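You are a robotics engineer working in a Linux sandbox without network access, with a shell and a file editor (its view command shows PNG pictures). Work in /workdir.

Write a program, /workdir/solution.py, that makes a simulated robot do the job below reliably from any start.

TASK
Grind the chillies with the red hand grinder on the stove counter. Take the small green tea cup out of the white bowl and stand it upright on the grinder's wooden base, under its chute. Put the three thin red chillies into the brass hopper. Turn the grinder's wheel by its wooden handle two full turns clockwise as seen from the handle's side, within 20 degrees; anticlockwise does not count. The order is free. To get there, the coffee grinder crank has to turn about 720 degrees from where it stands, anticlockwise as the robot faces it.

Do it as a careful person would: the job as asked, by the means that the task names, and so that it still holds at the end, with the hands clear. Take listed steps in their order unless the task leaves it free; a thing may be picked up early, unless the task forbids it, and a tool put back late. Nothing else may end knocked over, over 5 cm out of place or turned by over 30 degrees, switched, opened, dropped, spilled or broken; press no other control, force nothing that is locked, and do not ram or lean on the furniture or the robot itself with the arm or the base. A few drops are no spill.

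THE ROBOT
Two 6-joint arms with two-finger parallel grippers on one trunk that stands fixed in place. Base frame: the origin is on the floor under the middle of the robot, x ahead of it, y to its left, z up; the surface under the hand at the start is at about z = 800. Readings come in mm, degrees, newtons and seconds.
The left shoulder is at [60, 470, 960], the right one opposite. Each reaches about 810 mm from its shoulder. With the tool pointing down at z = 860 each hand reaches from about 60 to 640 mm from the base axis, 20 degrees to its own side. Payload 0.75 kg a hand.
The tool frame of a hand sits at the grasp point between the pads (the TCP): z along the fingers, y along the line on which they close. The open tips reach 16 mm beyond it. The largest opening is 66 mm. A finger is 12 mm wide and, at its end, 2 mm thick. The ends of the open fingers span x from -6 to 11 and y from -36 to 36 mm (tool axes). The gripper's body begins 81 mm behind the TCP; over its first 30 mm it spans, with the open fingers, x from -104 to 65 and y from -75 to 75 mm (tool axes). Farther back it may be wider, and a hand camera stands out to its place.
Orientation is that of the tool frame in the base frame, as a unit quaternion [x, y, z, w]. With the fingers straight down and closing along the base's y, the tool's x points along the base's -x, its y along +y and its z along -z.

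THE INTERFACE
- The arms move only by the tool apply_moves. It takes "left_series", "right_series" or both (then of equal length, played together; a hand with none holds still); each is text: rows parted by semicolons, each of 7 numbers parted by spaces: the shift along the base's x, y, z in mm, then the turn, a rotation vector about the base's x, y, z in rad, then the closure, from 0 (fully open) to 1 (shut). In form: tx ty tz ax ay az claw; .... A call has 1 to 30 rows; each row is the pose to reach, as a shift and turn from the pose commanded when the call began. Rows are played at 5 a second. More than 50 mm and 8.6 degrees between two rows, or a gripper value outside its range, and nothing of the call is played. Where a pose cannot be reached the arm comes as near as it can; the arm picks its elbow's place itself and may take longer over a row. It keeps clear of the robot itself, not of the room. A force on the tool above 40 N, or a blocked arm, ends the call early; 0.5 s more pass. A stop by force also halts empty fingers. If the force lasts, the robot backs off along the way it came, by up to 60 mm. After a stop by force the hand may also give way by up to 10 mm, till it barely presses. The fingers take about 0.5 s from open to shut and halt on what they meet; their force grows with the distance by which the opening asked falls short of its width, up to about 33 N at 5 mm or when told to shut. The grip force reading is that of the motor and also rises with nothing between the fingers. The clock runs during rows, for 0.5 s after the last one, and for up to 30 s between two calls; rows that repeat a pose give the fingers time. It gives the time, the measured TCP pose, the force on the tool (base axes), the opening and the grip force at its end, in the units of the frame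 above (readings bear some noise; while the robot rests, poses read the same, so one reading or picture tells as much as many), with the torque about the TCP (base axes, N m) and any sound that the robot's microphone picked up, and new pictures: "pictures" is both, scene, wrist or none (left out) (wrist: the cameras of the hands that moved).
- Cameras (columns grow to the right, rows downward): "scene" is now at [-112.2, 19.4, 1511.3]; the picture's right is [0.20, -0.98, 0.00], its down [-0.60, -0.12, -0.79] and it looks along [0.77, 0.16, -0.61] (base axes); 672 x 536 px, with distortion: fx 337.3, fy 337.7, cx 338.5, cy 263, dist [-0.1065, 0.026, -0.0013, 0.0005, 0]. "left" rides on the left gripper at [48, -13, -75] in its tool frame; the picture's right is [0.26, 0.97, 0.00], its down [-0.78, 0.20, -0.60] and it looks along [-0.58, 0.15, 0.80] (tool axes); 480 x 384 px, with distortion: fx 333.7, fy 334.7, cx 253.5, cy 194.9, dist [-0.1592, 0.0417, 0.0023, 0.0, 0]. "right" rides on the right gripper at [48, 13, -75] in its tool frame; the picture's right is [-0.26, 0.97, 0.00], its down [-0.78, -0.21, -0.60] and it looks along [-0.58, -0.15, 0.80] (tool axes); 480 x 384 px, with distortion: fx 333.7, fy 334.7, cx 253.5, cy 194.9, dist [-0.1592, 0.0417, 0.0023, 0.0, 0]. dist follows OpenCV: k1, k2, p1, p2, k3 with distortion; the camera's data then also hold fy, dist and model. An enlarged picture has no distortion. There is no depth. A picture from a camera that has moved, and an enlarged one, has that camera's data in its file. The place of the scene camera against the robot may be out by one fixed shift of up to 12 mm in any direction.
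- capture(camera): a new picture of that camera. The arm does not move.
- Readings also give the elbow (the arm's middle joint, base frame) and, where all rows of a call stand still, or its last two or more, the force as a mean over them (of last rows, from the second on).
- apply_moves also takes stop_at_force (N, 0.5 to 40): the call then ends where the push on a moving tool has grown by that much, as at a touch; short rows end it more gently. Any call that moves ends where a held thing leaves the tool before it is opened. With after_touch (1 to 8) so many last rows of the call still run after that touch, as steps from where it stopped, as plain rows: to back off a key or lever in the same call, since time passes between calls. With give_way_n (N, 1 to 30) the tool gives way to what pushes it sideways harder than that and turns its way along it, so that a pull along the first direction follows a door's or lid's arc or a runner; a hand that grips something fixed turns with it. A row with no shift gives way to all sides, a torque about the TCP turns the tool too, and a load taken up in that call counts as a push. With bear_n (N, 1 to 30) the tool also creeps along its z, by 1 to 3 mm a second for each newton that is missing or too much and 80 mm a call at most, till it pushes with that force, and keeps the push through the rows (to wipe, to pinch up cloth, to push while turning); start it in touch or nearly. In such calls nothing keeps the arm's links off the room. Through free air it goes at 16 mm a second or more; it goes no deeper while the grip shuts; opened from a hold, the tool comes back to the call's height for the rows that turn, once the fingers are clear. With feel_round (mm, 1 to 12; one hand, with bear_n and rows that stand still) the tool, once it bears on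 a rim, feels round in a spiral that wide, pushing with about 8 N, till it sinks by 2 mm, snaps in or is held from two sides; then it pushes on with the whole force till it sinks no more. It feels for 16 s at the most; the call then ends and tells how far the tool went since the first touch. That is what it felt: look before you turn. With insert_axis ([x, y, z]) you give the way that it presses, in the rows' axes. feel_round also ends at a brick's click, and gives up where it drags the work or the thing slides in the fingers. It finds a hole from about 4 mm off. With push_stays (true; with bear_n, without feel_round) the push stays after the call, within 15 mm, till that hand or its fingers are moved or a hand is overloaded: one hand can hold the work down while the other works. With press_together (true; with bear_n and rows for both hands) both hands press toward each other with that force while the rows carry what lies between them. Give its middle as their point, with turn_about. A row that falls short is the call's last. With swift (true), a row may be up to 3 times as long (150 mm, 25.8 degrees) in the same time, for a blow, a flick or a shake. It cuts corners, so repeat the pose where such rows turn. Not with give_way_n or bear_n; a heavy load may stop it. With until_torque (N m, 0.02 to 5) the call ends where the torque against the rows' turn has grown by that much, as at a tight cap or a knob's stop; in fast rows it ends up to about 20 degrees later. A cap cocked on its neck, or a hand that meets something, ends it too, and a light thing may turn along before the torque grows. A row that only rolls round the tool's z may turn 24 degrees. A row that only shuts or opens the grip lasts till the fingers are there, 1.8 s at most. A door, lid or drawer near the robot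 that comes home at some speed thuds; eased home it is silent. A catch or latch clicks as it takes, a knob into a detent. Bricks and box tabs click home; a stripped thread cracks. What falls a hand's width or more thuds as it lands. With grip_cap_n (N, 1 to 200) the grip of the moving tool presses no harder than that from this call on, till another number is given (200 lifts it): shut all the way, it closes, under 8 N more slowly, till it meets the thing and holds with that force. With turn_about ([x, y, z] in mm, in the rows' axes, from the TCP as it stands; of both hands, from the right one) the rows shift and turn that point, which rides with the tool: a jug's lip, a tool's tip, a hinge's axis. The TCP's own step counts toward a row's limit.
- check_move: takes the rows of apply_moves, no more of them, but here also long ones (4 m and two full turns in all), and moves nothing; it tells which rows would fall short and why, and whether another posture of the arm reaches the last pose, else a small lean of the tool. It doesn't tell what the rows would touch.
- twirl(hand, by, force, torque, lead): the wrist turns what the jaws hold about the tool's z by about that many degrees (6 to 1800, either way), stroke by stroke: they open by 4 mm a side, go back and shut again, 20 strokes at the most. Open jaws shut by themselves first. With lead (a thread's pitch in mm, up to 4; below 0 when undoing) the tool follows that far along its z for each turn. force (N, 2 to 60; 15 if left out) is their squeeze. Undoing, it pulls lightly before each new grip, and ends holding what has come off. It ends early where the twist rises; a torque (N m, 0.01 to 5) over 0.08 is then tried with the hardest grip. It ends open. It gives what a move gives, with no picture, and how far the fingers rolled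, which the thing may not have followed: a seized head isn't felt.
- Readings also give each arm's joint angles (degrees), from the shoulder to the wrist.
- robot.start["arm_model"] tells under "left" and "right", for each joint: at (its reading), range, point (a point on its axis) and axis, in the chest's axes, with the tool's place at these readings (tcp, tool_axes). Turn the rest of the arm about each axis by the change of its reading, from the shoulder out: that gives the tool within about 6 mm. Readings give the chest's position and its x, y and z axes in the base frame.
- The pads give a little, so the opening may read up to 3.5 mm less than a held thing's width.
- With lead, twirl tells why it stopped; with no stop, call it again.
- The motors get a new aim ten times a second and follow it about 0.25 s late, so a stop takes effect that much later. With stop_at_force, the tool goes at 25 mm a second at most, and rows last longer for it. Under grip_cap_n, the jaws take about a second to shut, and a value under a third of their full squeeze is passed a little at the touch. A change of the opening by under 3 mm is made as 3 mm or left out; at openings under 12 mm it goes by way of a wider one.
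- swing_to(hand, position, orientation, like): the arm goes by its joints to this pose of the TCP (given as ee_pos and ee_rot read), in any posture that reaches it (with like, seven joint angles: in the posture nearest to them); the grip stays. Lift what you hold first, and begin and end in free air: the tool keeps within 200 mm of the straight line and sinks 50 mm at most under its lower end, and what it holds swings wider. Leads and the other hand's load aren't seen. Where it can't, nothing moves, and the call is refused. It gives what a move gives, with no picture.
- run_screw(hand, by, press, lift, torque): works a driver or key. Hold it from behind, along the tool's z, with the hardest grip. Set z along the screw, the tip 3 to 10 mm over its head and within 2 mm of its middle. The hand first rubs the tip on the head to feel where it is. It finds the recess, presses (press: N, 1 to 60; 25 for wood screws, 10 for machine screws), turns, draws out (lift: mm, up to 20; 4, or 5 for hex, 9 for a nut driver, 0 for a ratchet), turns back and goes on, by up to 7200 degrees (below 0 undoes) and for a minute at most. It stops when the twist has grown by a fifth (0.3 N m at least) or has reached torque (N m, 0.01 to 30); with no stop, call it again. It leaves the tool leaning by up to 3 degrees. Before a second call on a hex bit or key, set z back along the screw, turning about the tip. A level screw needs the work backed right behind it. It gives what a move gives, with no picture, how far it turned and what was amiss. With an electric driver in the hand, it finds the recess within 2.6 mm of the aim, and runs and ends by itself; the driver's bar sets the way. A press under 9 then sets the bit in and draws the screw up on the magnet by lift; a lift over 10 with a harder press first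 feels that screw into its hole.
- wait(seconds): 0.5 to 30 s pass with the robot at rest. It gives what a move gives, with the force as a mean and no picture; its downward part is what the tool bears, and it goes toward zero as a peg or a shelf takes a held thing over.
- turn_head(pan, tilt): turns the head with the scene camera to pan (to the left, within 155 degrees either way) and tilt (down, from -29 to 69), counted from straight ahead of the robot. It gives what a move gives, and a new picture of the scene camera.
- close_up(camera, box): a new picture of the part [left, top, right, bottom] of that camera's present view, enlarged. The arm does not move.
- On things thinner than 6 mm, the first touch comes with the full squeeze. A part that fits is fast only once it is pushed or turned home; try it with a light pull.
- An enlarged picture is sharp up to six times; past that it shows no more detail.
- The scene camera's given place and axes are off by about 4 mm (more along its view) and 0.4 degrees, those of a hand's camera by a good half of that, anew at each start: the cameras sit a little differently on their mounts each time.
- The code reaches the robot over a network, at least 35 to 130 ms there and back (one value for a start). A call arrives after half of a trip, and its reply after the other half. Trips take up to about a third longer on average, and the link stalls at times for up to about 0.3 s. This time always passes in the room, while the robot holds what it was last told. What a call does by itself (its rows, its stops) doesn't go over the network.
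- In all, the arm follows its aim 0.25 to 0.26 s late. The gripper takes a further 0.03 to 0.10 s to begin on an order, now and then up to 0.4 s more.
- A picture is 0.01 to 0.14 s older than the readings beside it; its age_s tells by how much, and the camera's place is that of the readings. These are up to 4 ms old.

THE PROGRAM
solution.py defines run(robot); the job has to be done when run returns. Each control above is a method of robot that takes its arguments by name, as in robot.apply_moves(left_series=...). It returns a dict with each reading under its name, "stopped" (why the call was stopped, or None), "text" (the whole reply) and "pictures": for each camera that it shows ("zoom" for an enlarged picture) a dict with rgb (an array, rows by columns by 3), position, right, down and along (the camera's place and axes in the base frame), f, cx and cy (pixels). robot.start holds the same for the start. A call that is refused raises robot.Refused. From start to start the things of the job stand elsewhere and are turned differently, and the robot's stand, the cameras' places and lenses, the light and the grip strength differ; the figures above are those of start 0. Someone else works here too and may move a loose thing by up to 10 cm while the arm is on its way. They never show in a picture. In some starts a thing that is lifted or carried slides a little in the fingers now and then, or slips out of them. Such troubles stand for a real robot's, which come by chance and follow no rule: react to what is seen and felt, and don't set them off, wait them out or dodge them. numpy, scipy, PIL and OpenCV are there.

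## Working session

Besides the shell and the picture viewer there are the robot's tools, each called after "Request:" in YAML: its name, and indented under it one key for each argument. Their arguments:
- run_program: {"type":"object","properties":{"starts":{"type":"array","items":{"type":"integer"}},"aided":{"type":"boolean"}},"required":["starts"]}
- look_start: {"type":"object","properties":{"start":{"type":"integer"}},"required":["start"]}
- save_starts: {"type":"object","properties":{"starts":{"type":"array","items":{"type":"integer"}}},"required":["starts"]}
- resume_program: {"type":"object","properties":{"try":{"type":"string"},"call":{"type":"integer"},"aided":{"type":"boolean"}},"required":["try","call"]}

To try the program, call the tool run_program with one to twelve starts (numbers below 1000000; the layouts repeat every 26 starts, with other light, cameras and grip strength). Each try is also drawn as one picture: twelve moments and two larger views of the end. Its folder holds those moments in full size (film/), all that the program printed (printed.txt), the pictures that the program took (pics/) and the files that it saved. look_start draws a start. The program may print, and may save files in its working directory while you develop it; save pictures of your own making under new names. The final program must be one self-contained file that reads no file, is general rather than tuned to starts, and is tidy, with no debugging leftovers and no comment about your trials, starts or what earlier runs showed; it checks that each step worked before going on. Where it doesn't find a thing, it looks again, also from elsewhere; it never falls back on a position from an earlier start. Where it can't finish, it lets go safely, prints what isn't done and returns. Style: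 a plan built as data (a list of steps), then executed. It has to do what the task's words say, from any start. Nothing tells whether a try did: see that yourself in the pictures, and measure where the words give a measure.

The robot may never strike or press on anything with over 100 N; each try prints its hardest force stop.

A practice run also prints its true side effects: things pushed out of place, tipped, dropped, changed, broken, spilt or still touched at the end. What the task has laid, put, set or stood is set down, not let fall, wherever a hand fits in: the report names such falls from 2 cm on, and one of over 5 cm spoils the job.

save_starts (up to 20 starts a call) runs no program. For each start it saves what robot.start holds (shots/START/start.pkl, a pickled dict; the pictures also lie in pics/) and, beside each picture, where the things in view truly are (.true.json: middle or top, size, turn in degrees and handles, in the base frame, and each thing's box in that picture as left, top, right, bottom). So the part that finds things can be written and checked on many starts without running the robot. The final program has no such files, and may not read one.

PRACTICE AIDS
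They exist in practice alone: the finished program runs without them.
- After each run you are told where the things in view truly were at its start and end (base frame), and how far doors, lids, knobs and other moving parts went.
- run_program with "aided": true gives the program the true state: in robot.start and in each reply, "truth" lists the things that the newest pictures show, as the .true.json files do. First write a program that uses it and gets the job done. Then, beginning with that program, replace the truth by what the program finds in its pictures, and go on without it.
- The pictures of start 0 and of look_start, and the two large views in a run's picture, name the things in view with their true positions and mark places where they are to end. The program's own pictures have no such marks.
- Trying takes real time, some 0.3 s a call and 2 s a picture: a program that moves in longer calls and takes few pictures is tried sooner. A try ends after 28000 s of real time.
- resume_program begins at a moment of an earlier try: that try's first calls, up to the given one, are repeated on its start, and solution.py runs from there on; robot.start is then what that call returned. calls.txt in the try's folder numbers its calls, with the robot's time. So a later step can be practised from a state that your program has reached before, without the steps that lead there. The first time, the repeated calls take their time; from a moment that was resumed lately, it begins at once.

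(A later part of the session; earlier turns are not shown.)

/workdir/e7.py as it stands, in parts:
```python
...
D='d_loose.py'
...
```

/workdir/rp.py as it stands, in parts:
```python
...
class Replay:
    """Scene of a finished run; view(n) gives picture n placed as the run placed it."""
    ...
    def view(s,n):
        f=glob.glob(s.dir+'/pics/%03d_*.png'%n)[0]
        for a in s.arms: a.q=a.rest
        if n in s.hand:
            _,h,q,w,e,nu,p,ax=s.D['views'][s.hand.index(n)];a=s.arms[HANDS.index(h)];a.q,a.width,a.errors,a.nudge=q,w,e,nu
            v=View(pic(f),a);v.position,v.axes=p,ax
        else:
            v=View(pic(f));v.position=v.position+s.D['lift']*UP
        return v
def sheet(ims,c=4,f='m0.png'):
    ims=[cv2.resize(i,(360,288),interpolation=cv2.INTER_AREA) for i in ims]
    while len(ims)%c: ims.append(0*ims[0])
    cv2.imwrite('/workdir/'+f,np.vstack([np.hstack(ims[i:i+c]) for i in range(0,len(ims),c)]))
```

Request:
run_program:
  starts: [220,210,229,209,227,228,217,230,213,215,232,231]

```text
start 220: the program ran to its end; ended at 431 s after 177 calls; force stops 0; side effects: chilli was let fall 3 cm into its place; chilli was let fall 2 cm into its place; picture: runs/026_start220/film.png
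truly, at the start (base frame, mm): tea cup middle [685.0, -236.0, 837.0], turned -90.0 degrees; coffee grinder chute top [458.0, -7.0, 818.0], turned -105.0 degrees; chilli middle [518.0, -207.0, 805.0], turned -64.0 degrees; coffee grinder middle [508.0, -21.0, 936.0], turned -105.0 degrees; chilli middle [571.0, 125.0, 805.0], turned -172.0 degrees; chilli middle [496.0, -283.0, 805.0], turned -163.0 degrees; coffee grinder crank middle [509.0, -83.0, 962.0], turned to 0.1 degrees (shut 0.0, open 360.0)
truly, at the end (base frame, mm): tea cup middle [459.0, -8.0, 841.0], turned -132.0 degrees; coffee grinder chute top [458.0, -7.0, 818.0], turned -105.0 degrees; coffee grinder middle [508.0, -21.0, 936.0], turned -105.0 degrees; chilli middle [530.0, -37.0, 1021.0], turned 166.0 degrees; coffee grinder crank middle [509.0, -83.0, 962.0], turned to -717.5 degrees (shut 0.0, open 360.0)
truly, parts that move: coffee grinder crank turns from 0 (shut) to 360 (open) degrees: 0.1 at the start, -717.5 to 0.5 on the way, -717.5 at the end; hob right zone button slides from 0 (shut) to 2 (open) mm: -0 at the start, -0 to -0 on the way, -0 at the end; hob plus button slides from 0 (shut) to 2 (open) mm: -0 at the start, -0 to -0 on the way, -0 at the end; kettle lid turns from 0 (shut) to 82 (open) degrees: -0 at the start, -0 to -0 on the way, -0 at the end; kettle switch turns from 0 (shut) to 14 (open) degrees: 0 at the start, 0 to 0 on the way, 0 at the end
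While trying to put the chillies into the hopper: the fingers did not close on the chilli.
While trying to put the chillies into the hopper: the chilli does not lie as expected.
Done: put the chillies into the hopper.
Done: stand the cup under the chute.
Done: turn the wheel twice.
Done: put the grinder back.
Done: draw the hands back.

start 210: the program ran to its end; ended at 542 s after 255 calls; force stops 1, the hardest at 40 N; side effects: none; picture: runs/026_start210/film.png
truly, at the start (base frame, mm): tea cup middle [635.0, -86.0, 837.0], turned -90.0 degrees; coffee grinder chute top [455.0, 99.0, 818.0], turned -90.0 degrees; chilli middle [430.0, -198.0, 805.0], turned 66.0 degrees; coffee grinder middle [507.0, 99.0, 936.0], turned -90.0 degrees; chilli middle [332.0, 215.0, 805.0], turned -175.0 degrees; chilli middle [468.0, -124.0, 805.0], turned 128.0 degrees; coffee grinder crank middle [524.0, 40.0, 962.0], turned to 0.1 degrees (shut 0.0, open 360.0); hob right zone button middle [600.0, 490.0, 860.0], slid to -0.0 (shut 0.0, open 2.0); annatto oil bottle middle [660.0, -485.0, 918.0], turned -90.0 degrees
truly, at the end (base frame, mm): tea cup middle [451.0, 97.0, 841.0], turned -85.0 degrees; chilli middle [532.0, 92.0, 1020.0], turned 147.0 degrees; coffee grinder middle [507.0, 99.0, 936.0], turned -90.0 degrees; chilli middle [538.0, 100.0, 1024.0], turned 130.0 degrees; chilli middle [539.0, 98.0, 1017.0], turned 164.0 degrees; coffee grinder crank middle [524.0, 39.0, 962.0], turned to -717.5 degrees (shut 0.0, open 360.0); hob right zone button middle [600.0, 490.0, 860.0], slid to -0.0 (shut 0.0, open 2.0); annatto oil bottle middle [660.0, -485.0, 918.0], turned -90.0 degrees
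truly, parts that move: coffee grinder crank turns from 0 (shut) to 360 (open) degrees: 0.1 at the start, -717.5 to 2.7 on the way, -717.5 at the end; hob right zone button slides from 0 (shut) to 2 (open) mm: -0 at the start, -0 to -0 on the way, -0 at the end; hob plus button slides from 0 (shut) to 2 (open) mm: -0 at the start, -0 to -0 on the way, -0 at the end; hob power button slides from 0 (shut) to 2 (open) mm: -0 at the start, -0 to -0 on the way, -0 at the end
While trying to put the chillies into the hopper: the fingers did not close on the chilli.
While trying to put the chillies into the hopper: the chilli does not lie as expected.
While trying to stand the cup under the chute: the right arm was stopped: stopped in row 4 (right hand): the force on the tool passed its limit at 40 N (the readings are from after the stop); the commanded pose is now the measured one.
Done: put the chillies into the hopper.
Done: stand the cup under the chute.
Done: turn the wheel twice.
Done: put the grinder back.
Done: draw the hands back.

start 229: the program ran to its end; ended at 506 s after 216 calls; force stops 0; side effects: none; picture: runs/026_start229/film.png
truly, at the start (base frame, mm): tea cup middle [685.0, -86.0, 837.0], turned -90.0 degrees; coffee grinder chute top [468.0, 80.0, 818.0], turned -90.0 degrees; chilli middle [561.0, -338.0, 805.0], turned -83.0 degrees; coffee grinder middle [520.0, 80.0, 936.0], turned -90.0 degrees; chilli middle [474.0, 212.0, 805.0], turned 31.0 degrees; chilli middle [438.0, -81.0, 805.0], turned 80.0 degrees; coffee grinder crank middle [537.0, 21.0, 962.0], turned to 0.1 degrees (shut 0.0, open 360.0)
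truly, at the end (base frame, mm): tea cup middle [469.0, 80.0, 841.0], turned -102.0 degrees; coffee grinder chute top [466.0, 79.0, 818.0], turned -91.0 degrees; coffee grinder middle [518.0, 78.0, 936.0], turned -91.0 degrees; chilli middle [552.0, 78.0, 1023.0], turned 106.0 degrees; coffee grinder crank middle [534.0, 18.0, 962.0], turned to -718.3 degrees (shut 0.0, open 360.0)
truly, parts that move: coffee grinder crank turns from 0 (shut) to 360 (open) degrees: 0.1 at the start, -718.3 to 0.1 on the way, -718.3 at the end; hob right zone button slides from 0 (shut) to 2 (open) mm: -0 at the start, -0 to -0 on the way, -0 at the end; hob plus button slides from 0 (shut) to 2 (open) mm: -0 at the start, -0 to -0 on the way, -0 at the end; hob power button slides from 0 (shut) to 2 (open) mm: -0 at the start, -0 to -0 on the way, -0 at the end
Done: put the chillies into the hopper.
Done: stand the cup under the chute.
Done: turn the wheel twice.
Done: put the grinder back.
Done: draw the hands back.

start 209: the program ran to its end; ended at 612 s after 242 calls; force stops 0; side effects: chilli was let fall 2 cm into its place; picture: runs/026_start209/film.png
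truly, at the start (base frame, mm): tea cup middle [635.0, -86.0, 837.0], turned -90.0 degrees; coffee grinder chute top [432.0, 66.0, 818.0], turned 36.0 degrees; chilli middle [502.0, -129.0, 805.0], turned 94.0 degrees; coffee grinder middle [402.0, 109.0, 936.0], turned 36.0 degrees; chilli middle [513.0, 365.0, 805.0], turned -75.0 degrees; chilli middle [469.0, -277.0, 805.0], turned 136.0 degrees; coffee grinder crank middle [440.0, 157.0, 962.0], turned to 0.1 degrees (shut 0.0, open 360.0); hob right zone button middle [600.0, 490.0, 860.0], slid to -0.0 (shut 0.0, open 2.0); annatto oil bottle middle [660.0, -485.0, 918.0], turned -90.0 degrees; hob plus button middle [600.0, 620.0, 860.0], slid to -0.0 (shut 0.0, open 2.0)
truly, at the end (base frame, mm): tea cup middle [431.0, 66.0, 841.0], turned -65.0 degrees; coffee grinder chute top [432.0, 66.0, 818.0], turned 36.0 degrees; chilli middle [394.0, 137.0, 1026.0], turned 98.0 degrees; coffee grinder middle [402.0, 109.0, 936.0], turned 36.0 degrees; chilli middle [377.0, 124.0, 1020.0], turned 171.0 degrees; chilli middle [382.0, 136.0, 1017.0], turned -115.0 degrees; coffee grinder crank middle [440.0, 157.0, 962.0], turned to -718.0 degrees (shut 0.0, open 360.0); hob right zone button middle [600.0, 490.0, 860.0], slid to -0.0 (shut 0.0, open 2.0); hob plus button middle [600.0, 620.0, 860.0], slid to -0.0 (shut 0.0, open 2.0); annatto oil bottle middle [660.0, -485.0, 918.0], turned -90.0 degrees
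truly, parts that move: coffee grinder crank turns from 0 (shut) to 360 (open) degrees: 0.1 at the start, -718 to 0.1 on the way, -718 at the end; hob right zone button slides from 0 (shut) to 2 (open) mm: -0 at the start, -0 to -0 on the way, -0 at the end; hob plus button slides from 0 (shut) to 2 (open) mm: -0 at the start, -0 to -0 on the way, -0 at the end; hob power button slides from 0 (shut) to 2 (open) mm: -0 at the start, -0 to -0 on the way, -0 at the end; hob minus button slides from 0 (shut) to 2 (open) mm: -0 at the start, -0 to -0 on the way, -0 at the end
While trying to put the chillies into the hopper: the chilli does not lie as expected.
Done: put the chillies into the hopper.
Done: stand the cup under the chute.
Done: turn the wheel twice.
Done: put the grinder back.
Done: draw the hands back.

start 227: the program ran to its end; ended at 739 s after 304 calls; force stops 1, the hardest at 40 N; side effects: none; picture: runs/026_start227/film.png
truly, at the start (base frame, mm): tea cup middle [635.0, -86.0, 837.0], turned -90.0 degrees; coffee grinder chute top [468.0, 113.0, 818.0], turned 33.0 degrees; chilli middle [445.0, -209.0, 805.0], turned -72.0 degrees; coffee grinder middle [440.0, 157.0, 936.0], turned 33.0 degrees; chilli middle [528.0, 339.0, 805.0], turned 150.0 degrees; chilli middle [496.0, -37.0, 805.0], turned -62.0 degrees; coffee grinder crank middle [481.0, 203.0, 962.0], turned to 0.1 degrees (shut 0.0, open 360.0); hob right zone button middle [600.0, 490.0, 860.0], slid to -0.0 (shut 0.0, open 2.0); annatto oil bottle middle [660.0, -485.0, 918.0], turned -90.0 degrees; hob plus button middle [600.0, 620.0, 860.0], slid to -0.0 (shut 0.0, open 2.0)
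truly, at the end (base frame, mm): tea cup middle [469.0, 113.0, 841.0], turned -67.0 degrees; coffee grinder chute top [469.0, 114.0, 818.0], turned 33.0 degrees; chilli middle [418.0, 180.0, 1024.0], turned 108.0 degrees; coffee grinder middle [440.0, 157.0, 936.0], turned 33.0 degrees; chilli middle [437.0, 182.0, 1022.0], turned 68.0 degrees; chilli middle [425.0, 184.0, 1017.0], turned 52.0 degrees; coffee grinder crank middle [481.0, 204.0, 961.0], turned to -716.2 degrees (shut 0.0, open 360.0); hob right zone button middle [600.0, 490.0, 860.0], slid to -0.0 (shut 0.0, open 2.0)
truly, parts that move: coffee grinder crank turns from 0 (shut) to 360 (open) degrees: 0.1 at the start, -716.2 to 0.1 on the way, -716.2 at the end; hob right zone button slides from 0 (shut) to 2 (open) mm: -0 at the start, -0 to -0 on the way, -0 at the end; hob plus button slides from 0 (shut) to 2 (open) mm: -0 at the start, -0 to -0 on the way, -0 at the end; hob power button slides from 0 (shut) to 2 (open) mm: -0 at the start, -0 to -0 on the way, -0 at the end; kettle lid turns from 0 (shut) to 82 (open) degrees: -0 at the start, -0 to -0 on the way, -0 at the end; hob minus button slides from 0 (shut) to 2 (open) mm: -0 at the start, -0 to -0 on the way, -0 at the end; hob left zone button slides from 0 (shut) to 2 (open) mm: -0 at the start, -0 to -0 on the way, -0 at the end; kettle switch turns from 0 (shut) to 14 (open) degrees: 0 at the start, 0 to 0 on the way, 0 at the end
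While trying to put the chillies into the hopper: what looked like a chilli is none.
While trying to put the chillies into the hopper: no more chillies are to be seen.
While trying to stand the cup under the chute: the right arm was stopped: stopped in row 4 (right hand): the force on the tool passed its limit at 40 N (the readings are from after the stop); the commanded pose is now the measured one.
Done: put the chillies into the hopper.
Done: stand the cup under the chute.
Done: turn the wheel twice.
Done: put the grinder back.
Done: draw the hands back.

start 228: the program ran to its end; ended at 565 s after 236 calls; force stops 0; side effects: none; picture: runs/026_start228/film.png
truly, at the start (base frame, mm): tea cup middle [286.0, 1035.0, 837.0], turned 0.0 degrees; coffee grinder chute top [120.0, 818.0, 818.0], turned 0.0 degrees; chilli middle [403.0, 799.0, 805.0], turned -52.0 degrees; coffee grinder middle [120.0, 870.0, 936.0], turned 0.0 degrees; chilli middle [3.0, 780.0, 805.0], turned 135.0 degrees; chilli middle [227.0, 882.0, 805.0], turned 86.0 degrees; coffee grinder crank middle [179.0, 887.0, 962.0], turned to 0.1 degrees (shut 0.0, open 360.0); stock powder jar lid middle [-8.0, 1090.0, 1015.0], turned 0.0 degrees; stock powder jar middle [-8.0, 1090.0, 912.0], turned 0.0 degrees
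truly, at the end (base frame, mm): tea cup middle [119.0, 820.0, 841.0], turned -98.0 degrees; coffee grinder chute top [120.0, 818.0, 818.0], turned 0.0 degrees; coffee grinder middle [120.0, 870.0, 936.0], turned 0.0 degrees; coffee grinder crank middle [179.0, 887.0, 962.0], turned to -717.3 degrees (shut 0.0, open 360.0)
truly, parts that move: coffee grinder crank turns from 0 (shut) to 360 (open) degrees: 0.1 at the start, -717.3 to 0.9 on the way, -717.3 at the end; hob right zone button slides from 0 (shut) to 2 (open) mm: -0 at the start, -0 to -0 on the way, -0 at the end; hob plus button slides from 0 (shut) to 2 (open) mm: -0 at the start, -0 to -0 on the way, -0 at the end
While trying to put the chillies into the hopper: the fingers did not close on the chilli.
While trying to put the chillies into the hopper: the chilli does not lie as expected.
Done: put the chillies into the hopper.
Done: stand the cup under the chute.
Done: turn the wheel twice.
Done: put the grinder back.
Done: draw the hands back.

start 217: the program ran to its end; ended at 490 s after 202 calls; force stops 1, the hardest at 40 N; side effects: none; picture: runs/026_start217/film.png
truly, at the start (base frame, mm): tea cup middle [735.0, -186.0, 837.0], turned -90.0 degrees; chilli middle [559.0, -291.0, 805.0], turned -75.0 degrees; coffee grinder middle [485.0, -59.0, 936.0], turned 180.0 degrees; chilli middle [638.0, 198.0, 805.0], turned -4.0 degrees; chilli middle [584.0, -362.0, 805.0], turned -129.0 degrees; coffee grinder crank middle [426.0, -76.0, 962.0], turned to 0.1 degrees (shut 0.0, open 360.0)
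truly, at the end (base frame, mm): tea cup middle [486.0, -5.0, 841.0], turned -54.0 degrees; coffee grinder chute top [486.0, -7.0, 818.0], turned 180.0 degrees; coffee grinder middle [485.0, -59.0, 936.0], turned 180.0 degrees; chilli middle [487.0, -90.0, 1023.0], turned -159.0 degrees; coffee grinder crank middle [426.0, -76.0, 962.0], turned to -717.8 degrees (shut 0.0, open 360.0)
truly, parts that move: coffee grinder crank turns from 0 (shut) to 360 (open) degrees: 0.1 at the start, -717.8 to 0.1 on the way, -717.8 at the end; hob right zone button slides from 0 (shut) to 2 (open) mm: -0 at the start, -0 to -0 on the way, -0 at the end; hob power button slides from 0 (shut) to 2 (open) mm: -0 at the start, -0 to -0 on the way, -0 at the end
While trying to put the chillies into the hopper: the right arm was stopped: stopped in row 2 (right hand): the force on the tool passed its limit at 40 N (the readings are from after the stop); the commanded pose is now the measured one.
Done: put the chillies into the hopper.
Done: stand the cup under the chute.
Done: turn the wheel twice.
Done: put the grinder back.
Done: draw the hands back.

start 230: the program ran to its end; ended at 422 s after 179 calls; force stops 0; side effects: none; picture: runs/026_start230/film.png
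truly, at the start (base frame, mm): tea cup middle [685.0, -86.0, 837.0], turned -90.0 degrees; coffee grinder chute top [390.0, 52.0, 818.0], turned -118.0 degrees; chilli middle [492.0, -294.0, 805.0], turned 171.0 degrees; coffee grinder middle [436.0, 28.0, 936.0], turned -118.0 degrees; chilli middle [501.0, 212.0, 805.0], turned 145.0 degrees; chilli middle [367.0, -118.0, 805.0], turned 141.0 degrees; coffee grinder crank middle [424.0, -33.0, 962.0], turned to 0.1 degrees (shut 0.0, open 360.0)
truly, at the end (base frame, mm): tea cup middle [390.0, 52.0, 841.0], turned -122.0 degrees; coffee grinder chute top [390.0, 52.0, 818.0], turned -118.0 degrees; coffee grinder middle [436.0, 28.0, 936.0], turned -118.0 degrees; chilli middle [457.0, -1.0, 1022.0], turned -174.0 degrees; chilli middle [470.0, 21.0, 1025.0], turned -118.0 degrees; coffee grinder crank middle [424.0, -33.0, 961.0], turned to -715.3 degrees (shut 0.0, open 360.0)
truly, parts that move: coffee grinder crank turns from 0 (shut) to 360 (open) degrees: 0.1 at the start, -715.3 to 1.7 on the way, -715.3 at the end; hob right zone button slides from 0 (shut) to 2 (open) mm: -0 at the start, -0 to -0 on the way, -0 at the end; hob plus button slides from 0 (shut) to 2 (open) mm: -0 at the start, -0 to -0 on the way, -0 at the end
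Done: put the chillies into the hopper.
Done: stand the cup under the chute.
Done: turn the wheel twice.
Done: put the grinder back.
Done: draw the hands back.

start 213: the program ran to its end; ended at 692 s after 292 calls; force stops 0; side effects: none; picture: runs/026_start213/film.png
truly, at the start (base frame, mm): tea cup middle [635.0, -186.0, 837.0], turned -90.0 degrees; coffee grinder chute top [387.0, -41.0, 818.0], turned -30.0 degrees; chilli middle [481.0, -355.0, 805.0], turned 155.0 degrees; coffee grinder middle [413.0, 4.0, 936.0], turned -30.0 degrees; chilli middle [552.0, 175.0, 805.0], turned 43.0 degrees; chilli middle [374.0, -263.0, 805.0], turned 128.0 degrees; coffee grinder crank middle [473.0, -11.0, 962.0], turned to 0.1 degrees (shut 0.0, open 360.0); hob plus button middle [600.0, 520.0, 860.0], slid to -0.0 (shut 0.0, open 2.0); hob right zone button middle [600.0, 390.0, 860.0], slid to -0.0 (shut 0.0, open 2.0); hob power button middle [600.0, 590.0, 860.0], slid to -0.0 (shut 0.0, open 2.0)
truly, at the end (base frame, mm): tea cup middle [372.0, -35.0, 841.0], turned -128.0 degrees; chilli middle [416.0, 38.0, 1018.0], turned -120.0 degrees; coffee grinder middle [400.0, 11.0, 936.0], turned -31.0 degrees; chilli middle [423.0, 35.0, 1017.0], turned -124.0 degrees; coffee grinder crank middle [460.0, -5.0, 962.0], turned to -717.8 degrees (shut 0.0, open 360.0); hob plus button middle [600.0, 520.0, 860.0], slid to -0.0 (shut 0.0, open 2.0); hob right zone button middle [600.0, 390.0, 860.0], slid to -0.0 (shut 0.0, open 2.0); hob power button middle [600.0, 590.0, 860.0], slid to -0.0 (shut 0.0, open 2.0)
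truly, parts that move: coffee grinder crank turns from 0 (shut) to 360 (open) degrees: 0.1 at the start, -718 to 1.5 on the way, -717.8 at the end; hob plus button slides from 0 (shut) to 2 (open) mm: -0 at the start, -0 to -0 on the way, -0 at the end; hob right zone button slides from 0 (shut) to 2 (open) mm: -0 at the start, -0 to -0 on the way, -0 at the end; hob power button slides from 0 (shut) to 2 (open) mm: -0 at the start, -0 to -0 on the way, -0 at the end; kettle lid turns from 0 (shut) to 82 (open) degrees: -0 at the start, -0 to -0 on the way, -0 at the end
Done: put the chillies into the hopper.
Done: stand the cup under the chute.
Done: turn the wheel twice.
Done: put the grinder back.
Done: draw the hands back.

start 215: the program ran to its end; ended at 598 s after 253 calls; force stops 0; side effects: none; picture: runs/026_start215/film.png
truly, at the start (base frame, mm): tea cup middle [635.0, -186.0, 837.0], turned -90.0 degrees; coffee grinder chute top [400.0, -26.0, 818.0], turned -149.0 degrees; chilli middle [493.0, -314.0, 805.0], turned 155.0 degrees; coffee grinder middle [427.0, -70.0, 936.0], turned -149.0 degrees; chilli middle [441.0, 103.0, 805.0], turned -145.0 degrees; chilli middle [511.0, -254.0, 805.0], turned -170.0 degrees; coffee grinder crank middle [384.0, -116.0, 962.0], turned to 0.1 degrees (shut 0.0, open 360.0); hob plus button middle [600.0, 520.0, 860.0], slid to -0.0 (shut 0.0, open 2.0); hob right zone button middle [600.0, 390.0, 860.0], slid to -0.0 (shut 0.0, open 2.0); hob power button middle [600.0, 590.0, 860.0], slid to -0.0 (shut 0.0, open 2.0)
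truly, at the end (base frame, mm): tea cup middle [403.0, -26.0, 841.0], turned -99.0 degrees; coffee grinder chute top [400.0, -26.0, 818.0], turned -149.0 degrees; coffee grinder middle [427.0, -70.0, 936.0], turned -149.0 degrees; chilli middle [457.0, -120.0, 1034.0], turned 118.0 degrees; coffee grinder crank middle [384.0, -116.0, 962.0], turned to -718.6 degrees (shut 0.0, open 360.0); hob plus button middle [600.0, 520.0, 860.0], slid to -0.0 (shut 0.0, open 2.0); hob right zone button middle [600.0, 390.0, 860.0], slid to -0.0 (shut 0.0, open 2.0); hob power button middle [600.0, 590.0, 860.0], slid to -0.0 (shut 0.0, open 2.0)
truly, parts that move: coffee grinder crank turns from 0 (shut) to 360 (open) degrees: 0.1 at the start, -718.6 to 0.5 on the way, -718.6 at the end; hob plus button slides from 0 (shut) to 2 (open) mm: -0 at the start, -0 to -0 on the way, -0 at the end; hob right zone button slides from 0 (shut) to 2 (open) mm: -0 at the start, -0 to -0 on the way, -0 at the end; hob power button slides from 0 (shut) to 2 (open) mm: -0 at the start, -0 to -0 on the way, -0 at the end
While trying to put the chillies into the hopper: the chilli does not lie as expected.
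While trying to stand the cup under the chute: the cup has been moved.
Done: put the chillies into the hopper.
Done: stand the cup under the chute.
Done: turn the wheel twice.
Done: put the grinder back.
Done: draw the hands back.

start 232: the program ran to its end; ended at 517 s after 194 calls; force stops 0; side effects: none; picture: runs/026_start232/film.png
truly, at the start (base frame, mm): tea cup middle [685.0, -236.0, 837.0], turned -90.0 degrees; coffee grinder chute top [431.0, -25.0, 818.0], turned -154.0 degrees; chilli middle [445.0, -342.0, 805.0], turned -161.0 degrees; coffee grinder middle [454.0, -72.0, 936.0], turned -154.0 degrees; chilli middle [431.0, 110.0, 805.0], turned -117.0 degrees; chilli middle [470.0, -292.0, 805.0], turned -17.0 degrees; coffee grinder crank middle [408.0, -113.0, 962.0], turned to 0.1 degrees (shut 0.0, open 360.0)
truly, at the end (base frame, mm): tea cup middle [430.0, -25.0, 841.0], turned -42.0 degrees; coffee grinder chute top [431.0, -25.0, 818.0], turned -154.0 degrees; chilli middle [467.0, -95.0, 1018.0], turned -147.0 degrees; coffee grinder middle [454.0, -72.0, 936.0], turned -154.0 degrees; coffee grinder crank middle [408.0, -113.0, 961.0], turned to -716.3 degrees (shut 0.0, open 360.0)
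truly, parts that move: coffee grinder crank turns from 0 (shut) to 360 (open) degrees: 0.1 at the start, -716.3 to 0.1 on the way, -716.3 at the end; hob right zone button slides from 0 (shut) to 2 (open) mm: -0 at the start, -0 to -0 on the way, -0 at the end; hob plus button slides from 0 (shut) to 2 (open) mm: -0 at the start, -0 to -0 on the way, -0 at the end; hob power button slides from 0 (shut) to 2 (open) mm: -0 at the start, -0 to -0 on the way, -0 at the end
Done: put the chillies into the hopper.
Done: stand the cup under the chute.
Done: turn the wheel twice.
Done: put the grinder back.
Done: draw the hands back.

start 231: the program ran to its end; ended at 700 s after 288 calls; force stops 1, the hardest at 40 N; side effects: none; picture: runs/026_start231/film.png
truly, at the start (base frame, mm): tea cup middle [585.0, -136.0, 837.0], turned -90.0 degrees; coffee grinder chute top [349.0, 57.0, 818.0], turned -12.0 degrees; chilli middle [318.0, -270.0, 805.0], turned -9.0 degrees; coffee grinder middle [359.0, 108.0, 936.0], turned -12.0 degrees; chilli middle [501.0, 188.0, 805.0], turned -31.0 degrees; chilli middle [372.0, -107.0, 805.0], turned -98.0 degrees; coffee grinder crank middle [421.0, 112.0, 962.0], turned to 0.1 degrees (shut 0.0, open 360.0); hob right zone button middle [550.0, 440.0, 860.0], slid to -0.0 (shut 0.0, open 2.0); hob plus button middle [550.0, 570.0, 860.0], slid to -0.0 (shut 0.0, open 2.0); annatto oil bottle middle [610.0, -535.0, 918.0], turned -90.0 degrees; hob power button middle [550.0, 640.0, 860.0], slid to -0.0 (shut 0.0, open 2.0)
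truly, at the end (base frame, mm): tea cup middle [345.0, 59.0, 841.0], turned -98.0 degrees; chilli middle [363.0, 163.0, 1031.0], turned -107.0 degrees; coffee grinder middle [352.0, 114.0, 936.0], turned -5.0 degrees; chilli middle [359.0, 143.0, 1027.0], turned -134.0 degrees; coffee grinder crank middle [413.0, 126.0, 962.0], turned to -718.4 degrees (shut 0.0, open 360.0); hob right zone button middle [550.0, 440.0, 860.0], slid to -0.0 (shut 0.0, open 2.0); annatto oil bottle middle [610.0, -535.0, 918.0], turned -90.0 degrees
truly, parts that move: coffee grinder crank turns from 0 (shut) to 360 (open) degrees: 0.1 at the start, -718.6 to 0.6 on the way, -718.4 at the end; hob right zone button slides from 0 (shut) to 2 (open) mm: -0 at the start, -0 to -0 on the way, -0 at the end; hob plus button slides from 0 (shut) to 2 (open) mm: -0 at the start, -0 to -0 on the way, -0 at the end; hob power button slides from 0 (shut) to 2 (open) mm: -0 at the start, -0 to -0 on the way, -0 at the end; kettle lid turns from 0 (shut) to 82 (open) degrees: -0 at the start, -0 to -0 on the way, -0 at the end
While trying to put the chillies into the hopper: the fingers did not close on the chilli.
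While trying to put the chillies into the hopper: the left arm was stopped: stopped in row 1 (left hand): the force on the tool passed its limit at 40 N (the readings are from after the stop); the commanded pose is now the measured one.
While trying to put the chillies into the hopper: the chilli does not lie as expected.
Done: put the chillies into the hopper.
Done: stand the cup under the chute.
Done: turn the wheel twice.
Done: put the grinder back.
Done: draw the hands back.
```

```bash
cd /workdir; for s in 227 231 217; do echo == $s; grep -n -B6 -A3 "TROUBLE" runs/026_start$s/log.txt | grep -v " look \|route\|fit_near\|STOP" | cut -c1-175 | head -34; done; grep -c "read_wheel False" runs/026*/log.txt | tr '\n' ' '
```

```text
== 227
45- 59   152 settle at [ 422.5  162.6 1043.3] off [-0.8 -0.5  0.2] f [ 3.3 -1.7  6.8] 
46- 60   154 grip ('left', (20,), 20.4) 
48- 63   163 grip ('left', (66.0,), 65.5) 
50- 64   163 find_chillies [] 
51: 64   163 TROUBLE what looked like a chilli is none < next_chilli < take_chilli < feed_chilli < carry_out < run < run
54- 72   170 find_chillies [] 
--
85-114   289 find_chillies [] 
86:114   289 TROUBLE no more chillies are to be seen < find_chilli < feed_chilli < carry_out < run < run < <module>
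89-122   295 find_chillies [] 
--
153-190   499 FORCE right [-21.2, -30.7, -1.9]
154-190   499 settle at [463.8 102.  878.1] off [-1.5 -0.8 -0.5] f [-21.2 -30.7  -1.9] 
155-192   502 grip ('right', (66.0,), 66.1) 
157-193   503 FORCE right [-20.5, -29.0, -0.1]
158:193   503 TROUBLE the right arm was stopped: stopped in row 4 (right hand): the force on the tool passed its limit at 40 N (the readings are from after the stop); the comm
159-195   506 FORCE right [20.5, 26.8, -0.9]
== 231
43- 52   159 settle at [ 366.2 -104.9  817.8] off [-0.3 -0.2  3.9] f [-16.9  29.8   3.1] 
44- 53   160 FORCE left [-13.8, 24.4, 3.1]
45- 54   161 grip ('left', (17,), 17.4) 
46- 56   163 FORCE left [16.3, -30.4, 0.4]
47- 56   163 settle at [ 366.2 -104.9  816.5] off [ 0.1 -1.7  4.2] f [ 16.3 -30.4   0.4] 
48- 58   166 grip ('left', (0, 10), 0.0) 
49: 58   166 TROUBLE the fingers did not close on the chilli < take_chilli < feed_chilli < carry_out < run < run < <module>
50- 60   168 grip ('left', (32,), 32.1) 
51- 61   169 FORCE left [17.3, -33.6, -2.3]
52- 61   169 prepare left 8.6 way [20, 0, -18, 32] z [ 26 -27 -92] at [ 366 -102  820] onward None (18s)
54- 62   182 FORCE left [-13.5, 26.7, -4.4]
55: 62   182 TROUBLE the left arm was stopped: stopped in row 1 (left hand): the force on the tool passed its limit at 40 N (the readings are from after the stop); the command
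56- 62   182 prepare left 10.4 way [20, 0, -9, 32] z [ 26 -27 -92] at [ 365 -111  820] onward None (21s)
58- 64   196 FORCE left [13.4, -27.3, -2.5]
--
93-108   278 grip ('left', (66.0,), 66.0) 
97-113   286 find_chillies ['[545.6 136.8] -30 True'] 
98:113   286 TROUBLE the chilli does not lie as expected < find_again < take_chilli < feed_chilli < carry_out < run < run
99-113   286 prepare left 19.5 way [30, 0, -18, 42] z [ 12 -48 -86] at [529 149 818] onward None (13s)
== 217
14- 21    44 grip ('right', (np.float64(22.0),), 22.0) 
15- 22    45 settle at [ 554.6 -367.3  830.7] off [-0.7  0.7 -0.2] f [-14.6  -0.9   5.4] 
16- 23    47 settle at [ 563.6 -356.4  811.9] off [0.2 0.6 1.2] f [-14.3  -2.1   5.5] 
18: 25    49 TROUBLE the right arm was stopped: stopped in row 2 (right hand): the force on the tool passed its limit at 40 N (the readings are from after the stop); the comma
19- 27    51 grip ('right', (32,), 31.9) 
runs/026_start209/log.txt:0 runs/026_start210/log.txt:0 runs/026_start213/log.txt:0 runs/026_start215/log.txt:0 runs/026_start217/log.txt:0 runs/026_start220/log.txt:0 runs/026_start227/log.txt:0 runs/026_start228/log.txt:0 runs/026_start229/log.txt:0 runs/026_start230/log.txt:0 runs/026_start231/log.txt:0 runs/026_start232/log.txt:0 
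```

```bash
cd /workdir; cat > hop.py <<'E'
# last hand picture taken above the hopper with a chilli in the fingers, for each run of a batch
exec(open('rp.py').read())
ims=[]
for d in sorted(glob.glob('runs/%s_start*'%sys.argv[1])):
    run=os.path.basename(d);R=Replay(run);best=None
    for n,(c,h,q,w,e,nu,p,ax) in zip(R.hand,R.D['views']):
        if 2.5<w<14 and p[2]>1060: best=n
    im=cv2.imread(glob.glob(d+'/pics/%03d_*.png'%best)[0]);cv2.putText(im,run[9:],(4,30),0,1,(0,255,0),2);ims.append(im)
sheet(ims)
E
python3 hop.py 026
```

```text
(no output)
```

View /workdir/m0.png

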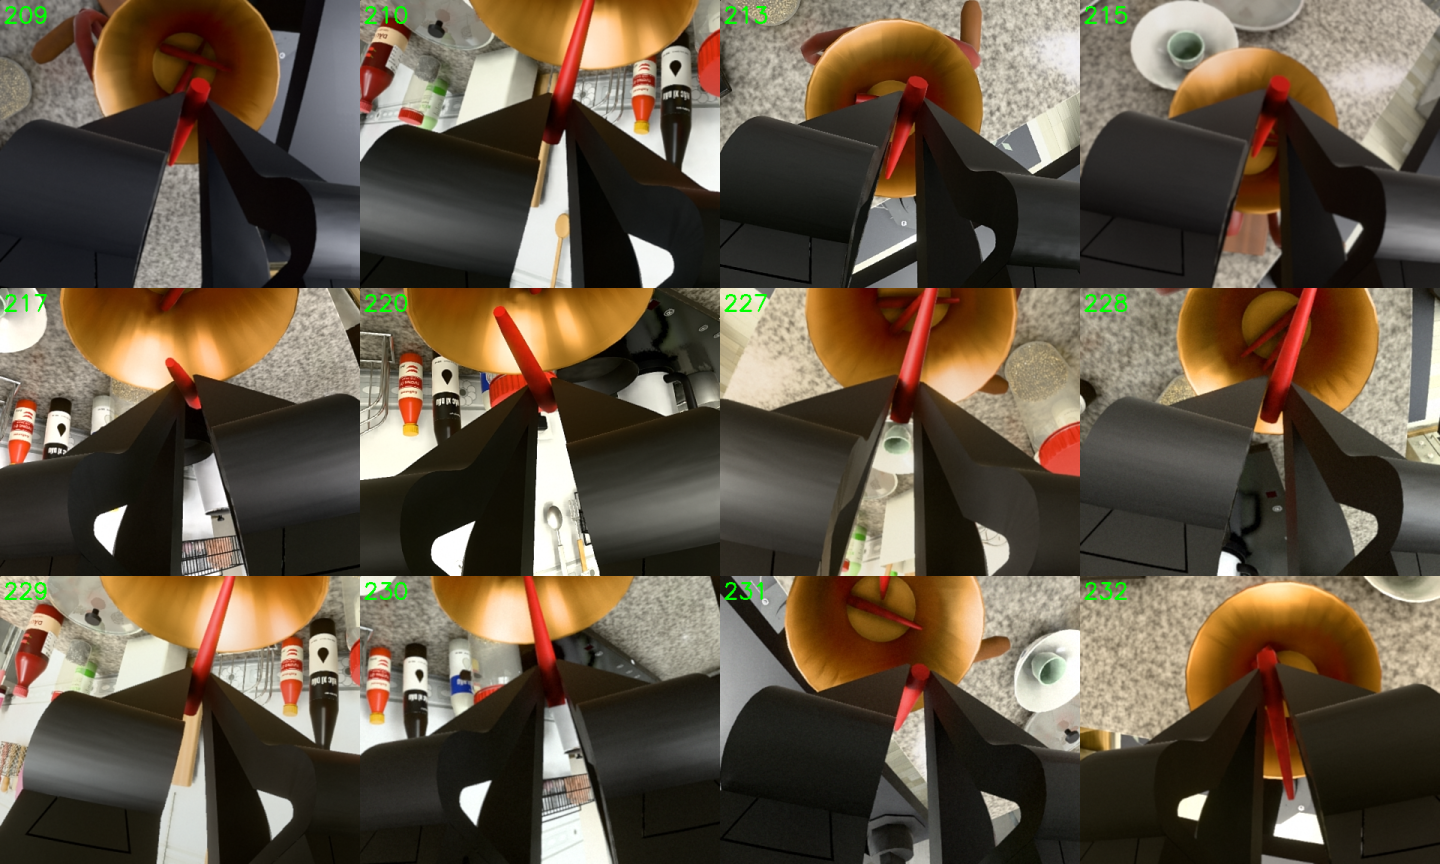

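```bash
cd /workdir && cat mk.sh && sh mk.sh final && wc -l solution.py && awk 'length>120' solution.py | wc -l && grep -n -i "debug\|DEBUG\|start [0-9]\|trial\|earlier run\|open(\|pickle\|truth" solution.py | head -20
```

```text
cd /workdir; cat dev/[a-z]_*.py > solution.py; [ "$1" = final ] || cat dev/zdebug.py >> solution.py; [ -z "$2" ] || cat dev/$2 >> solution.py; python3 -m py_compile solution.py
2590 solution.py
0
```

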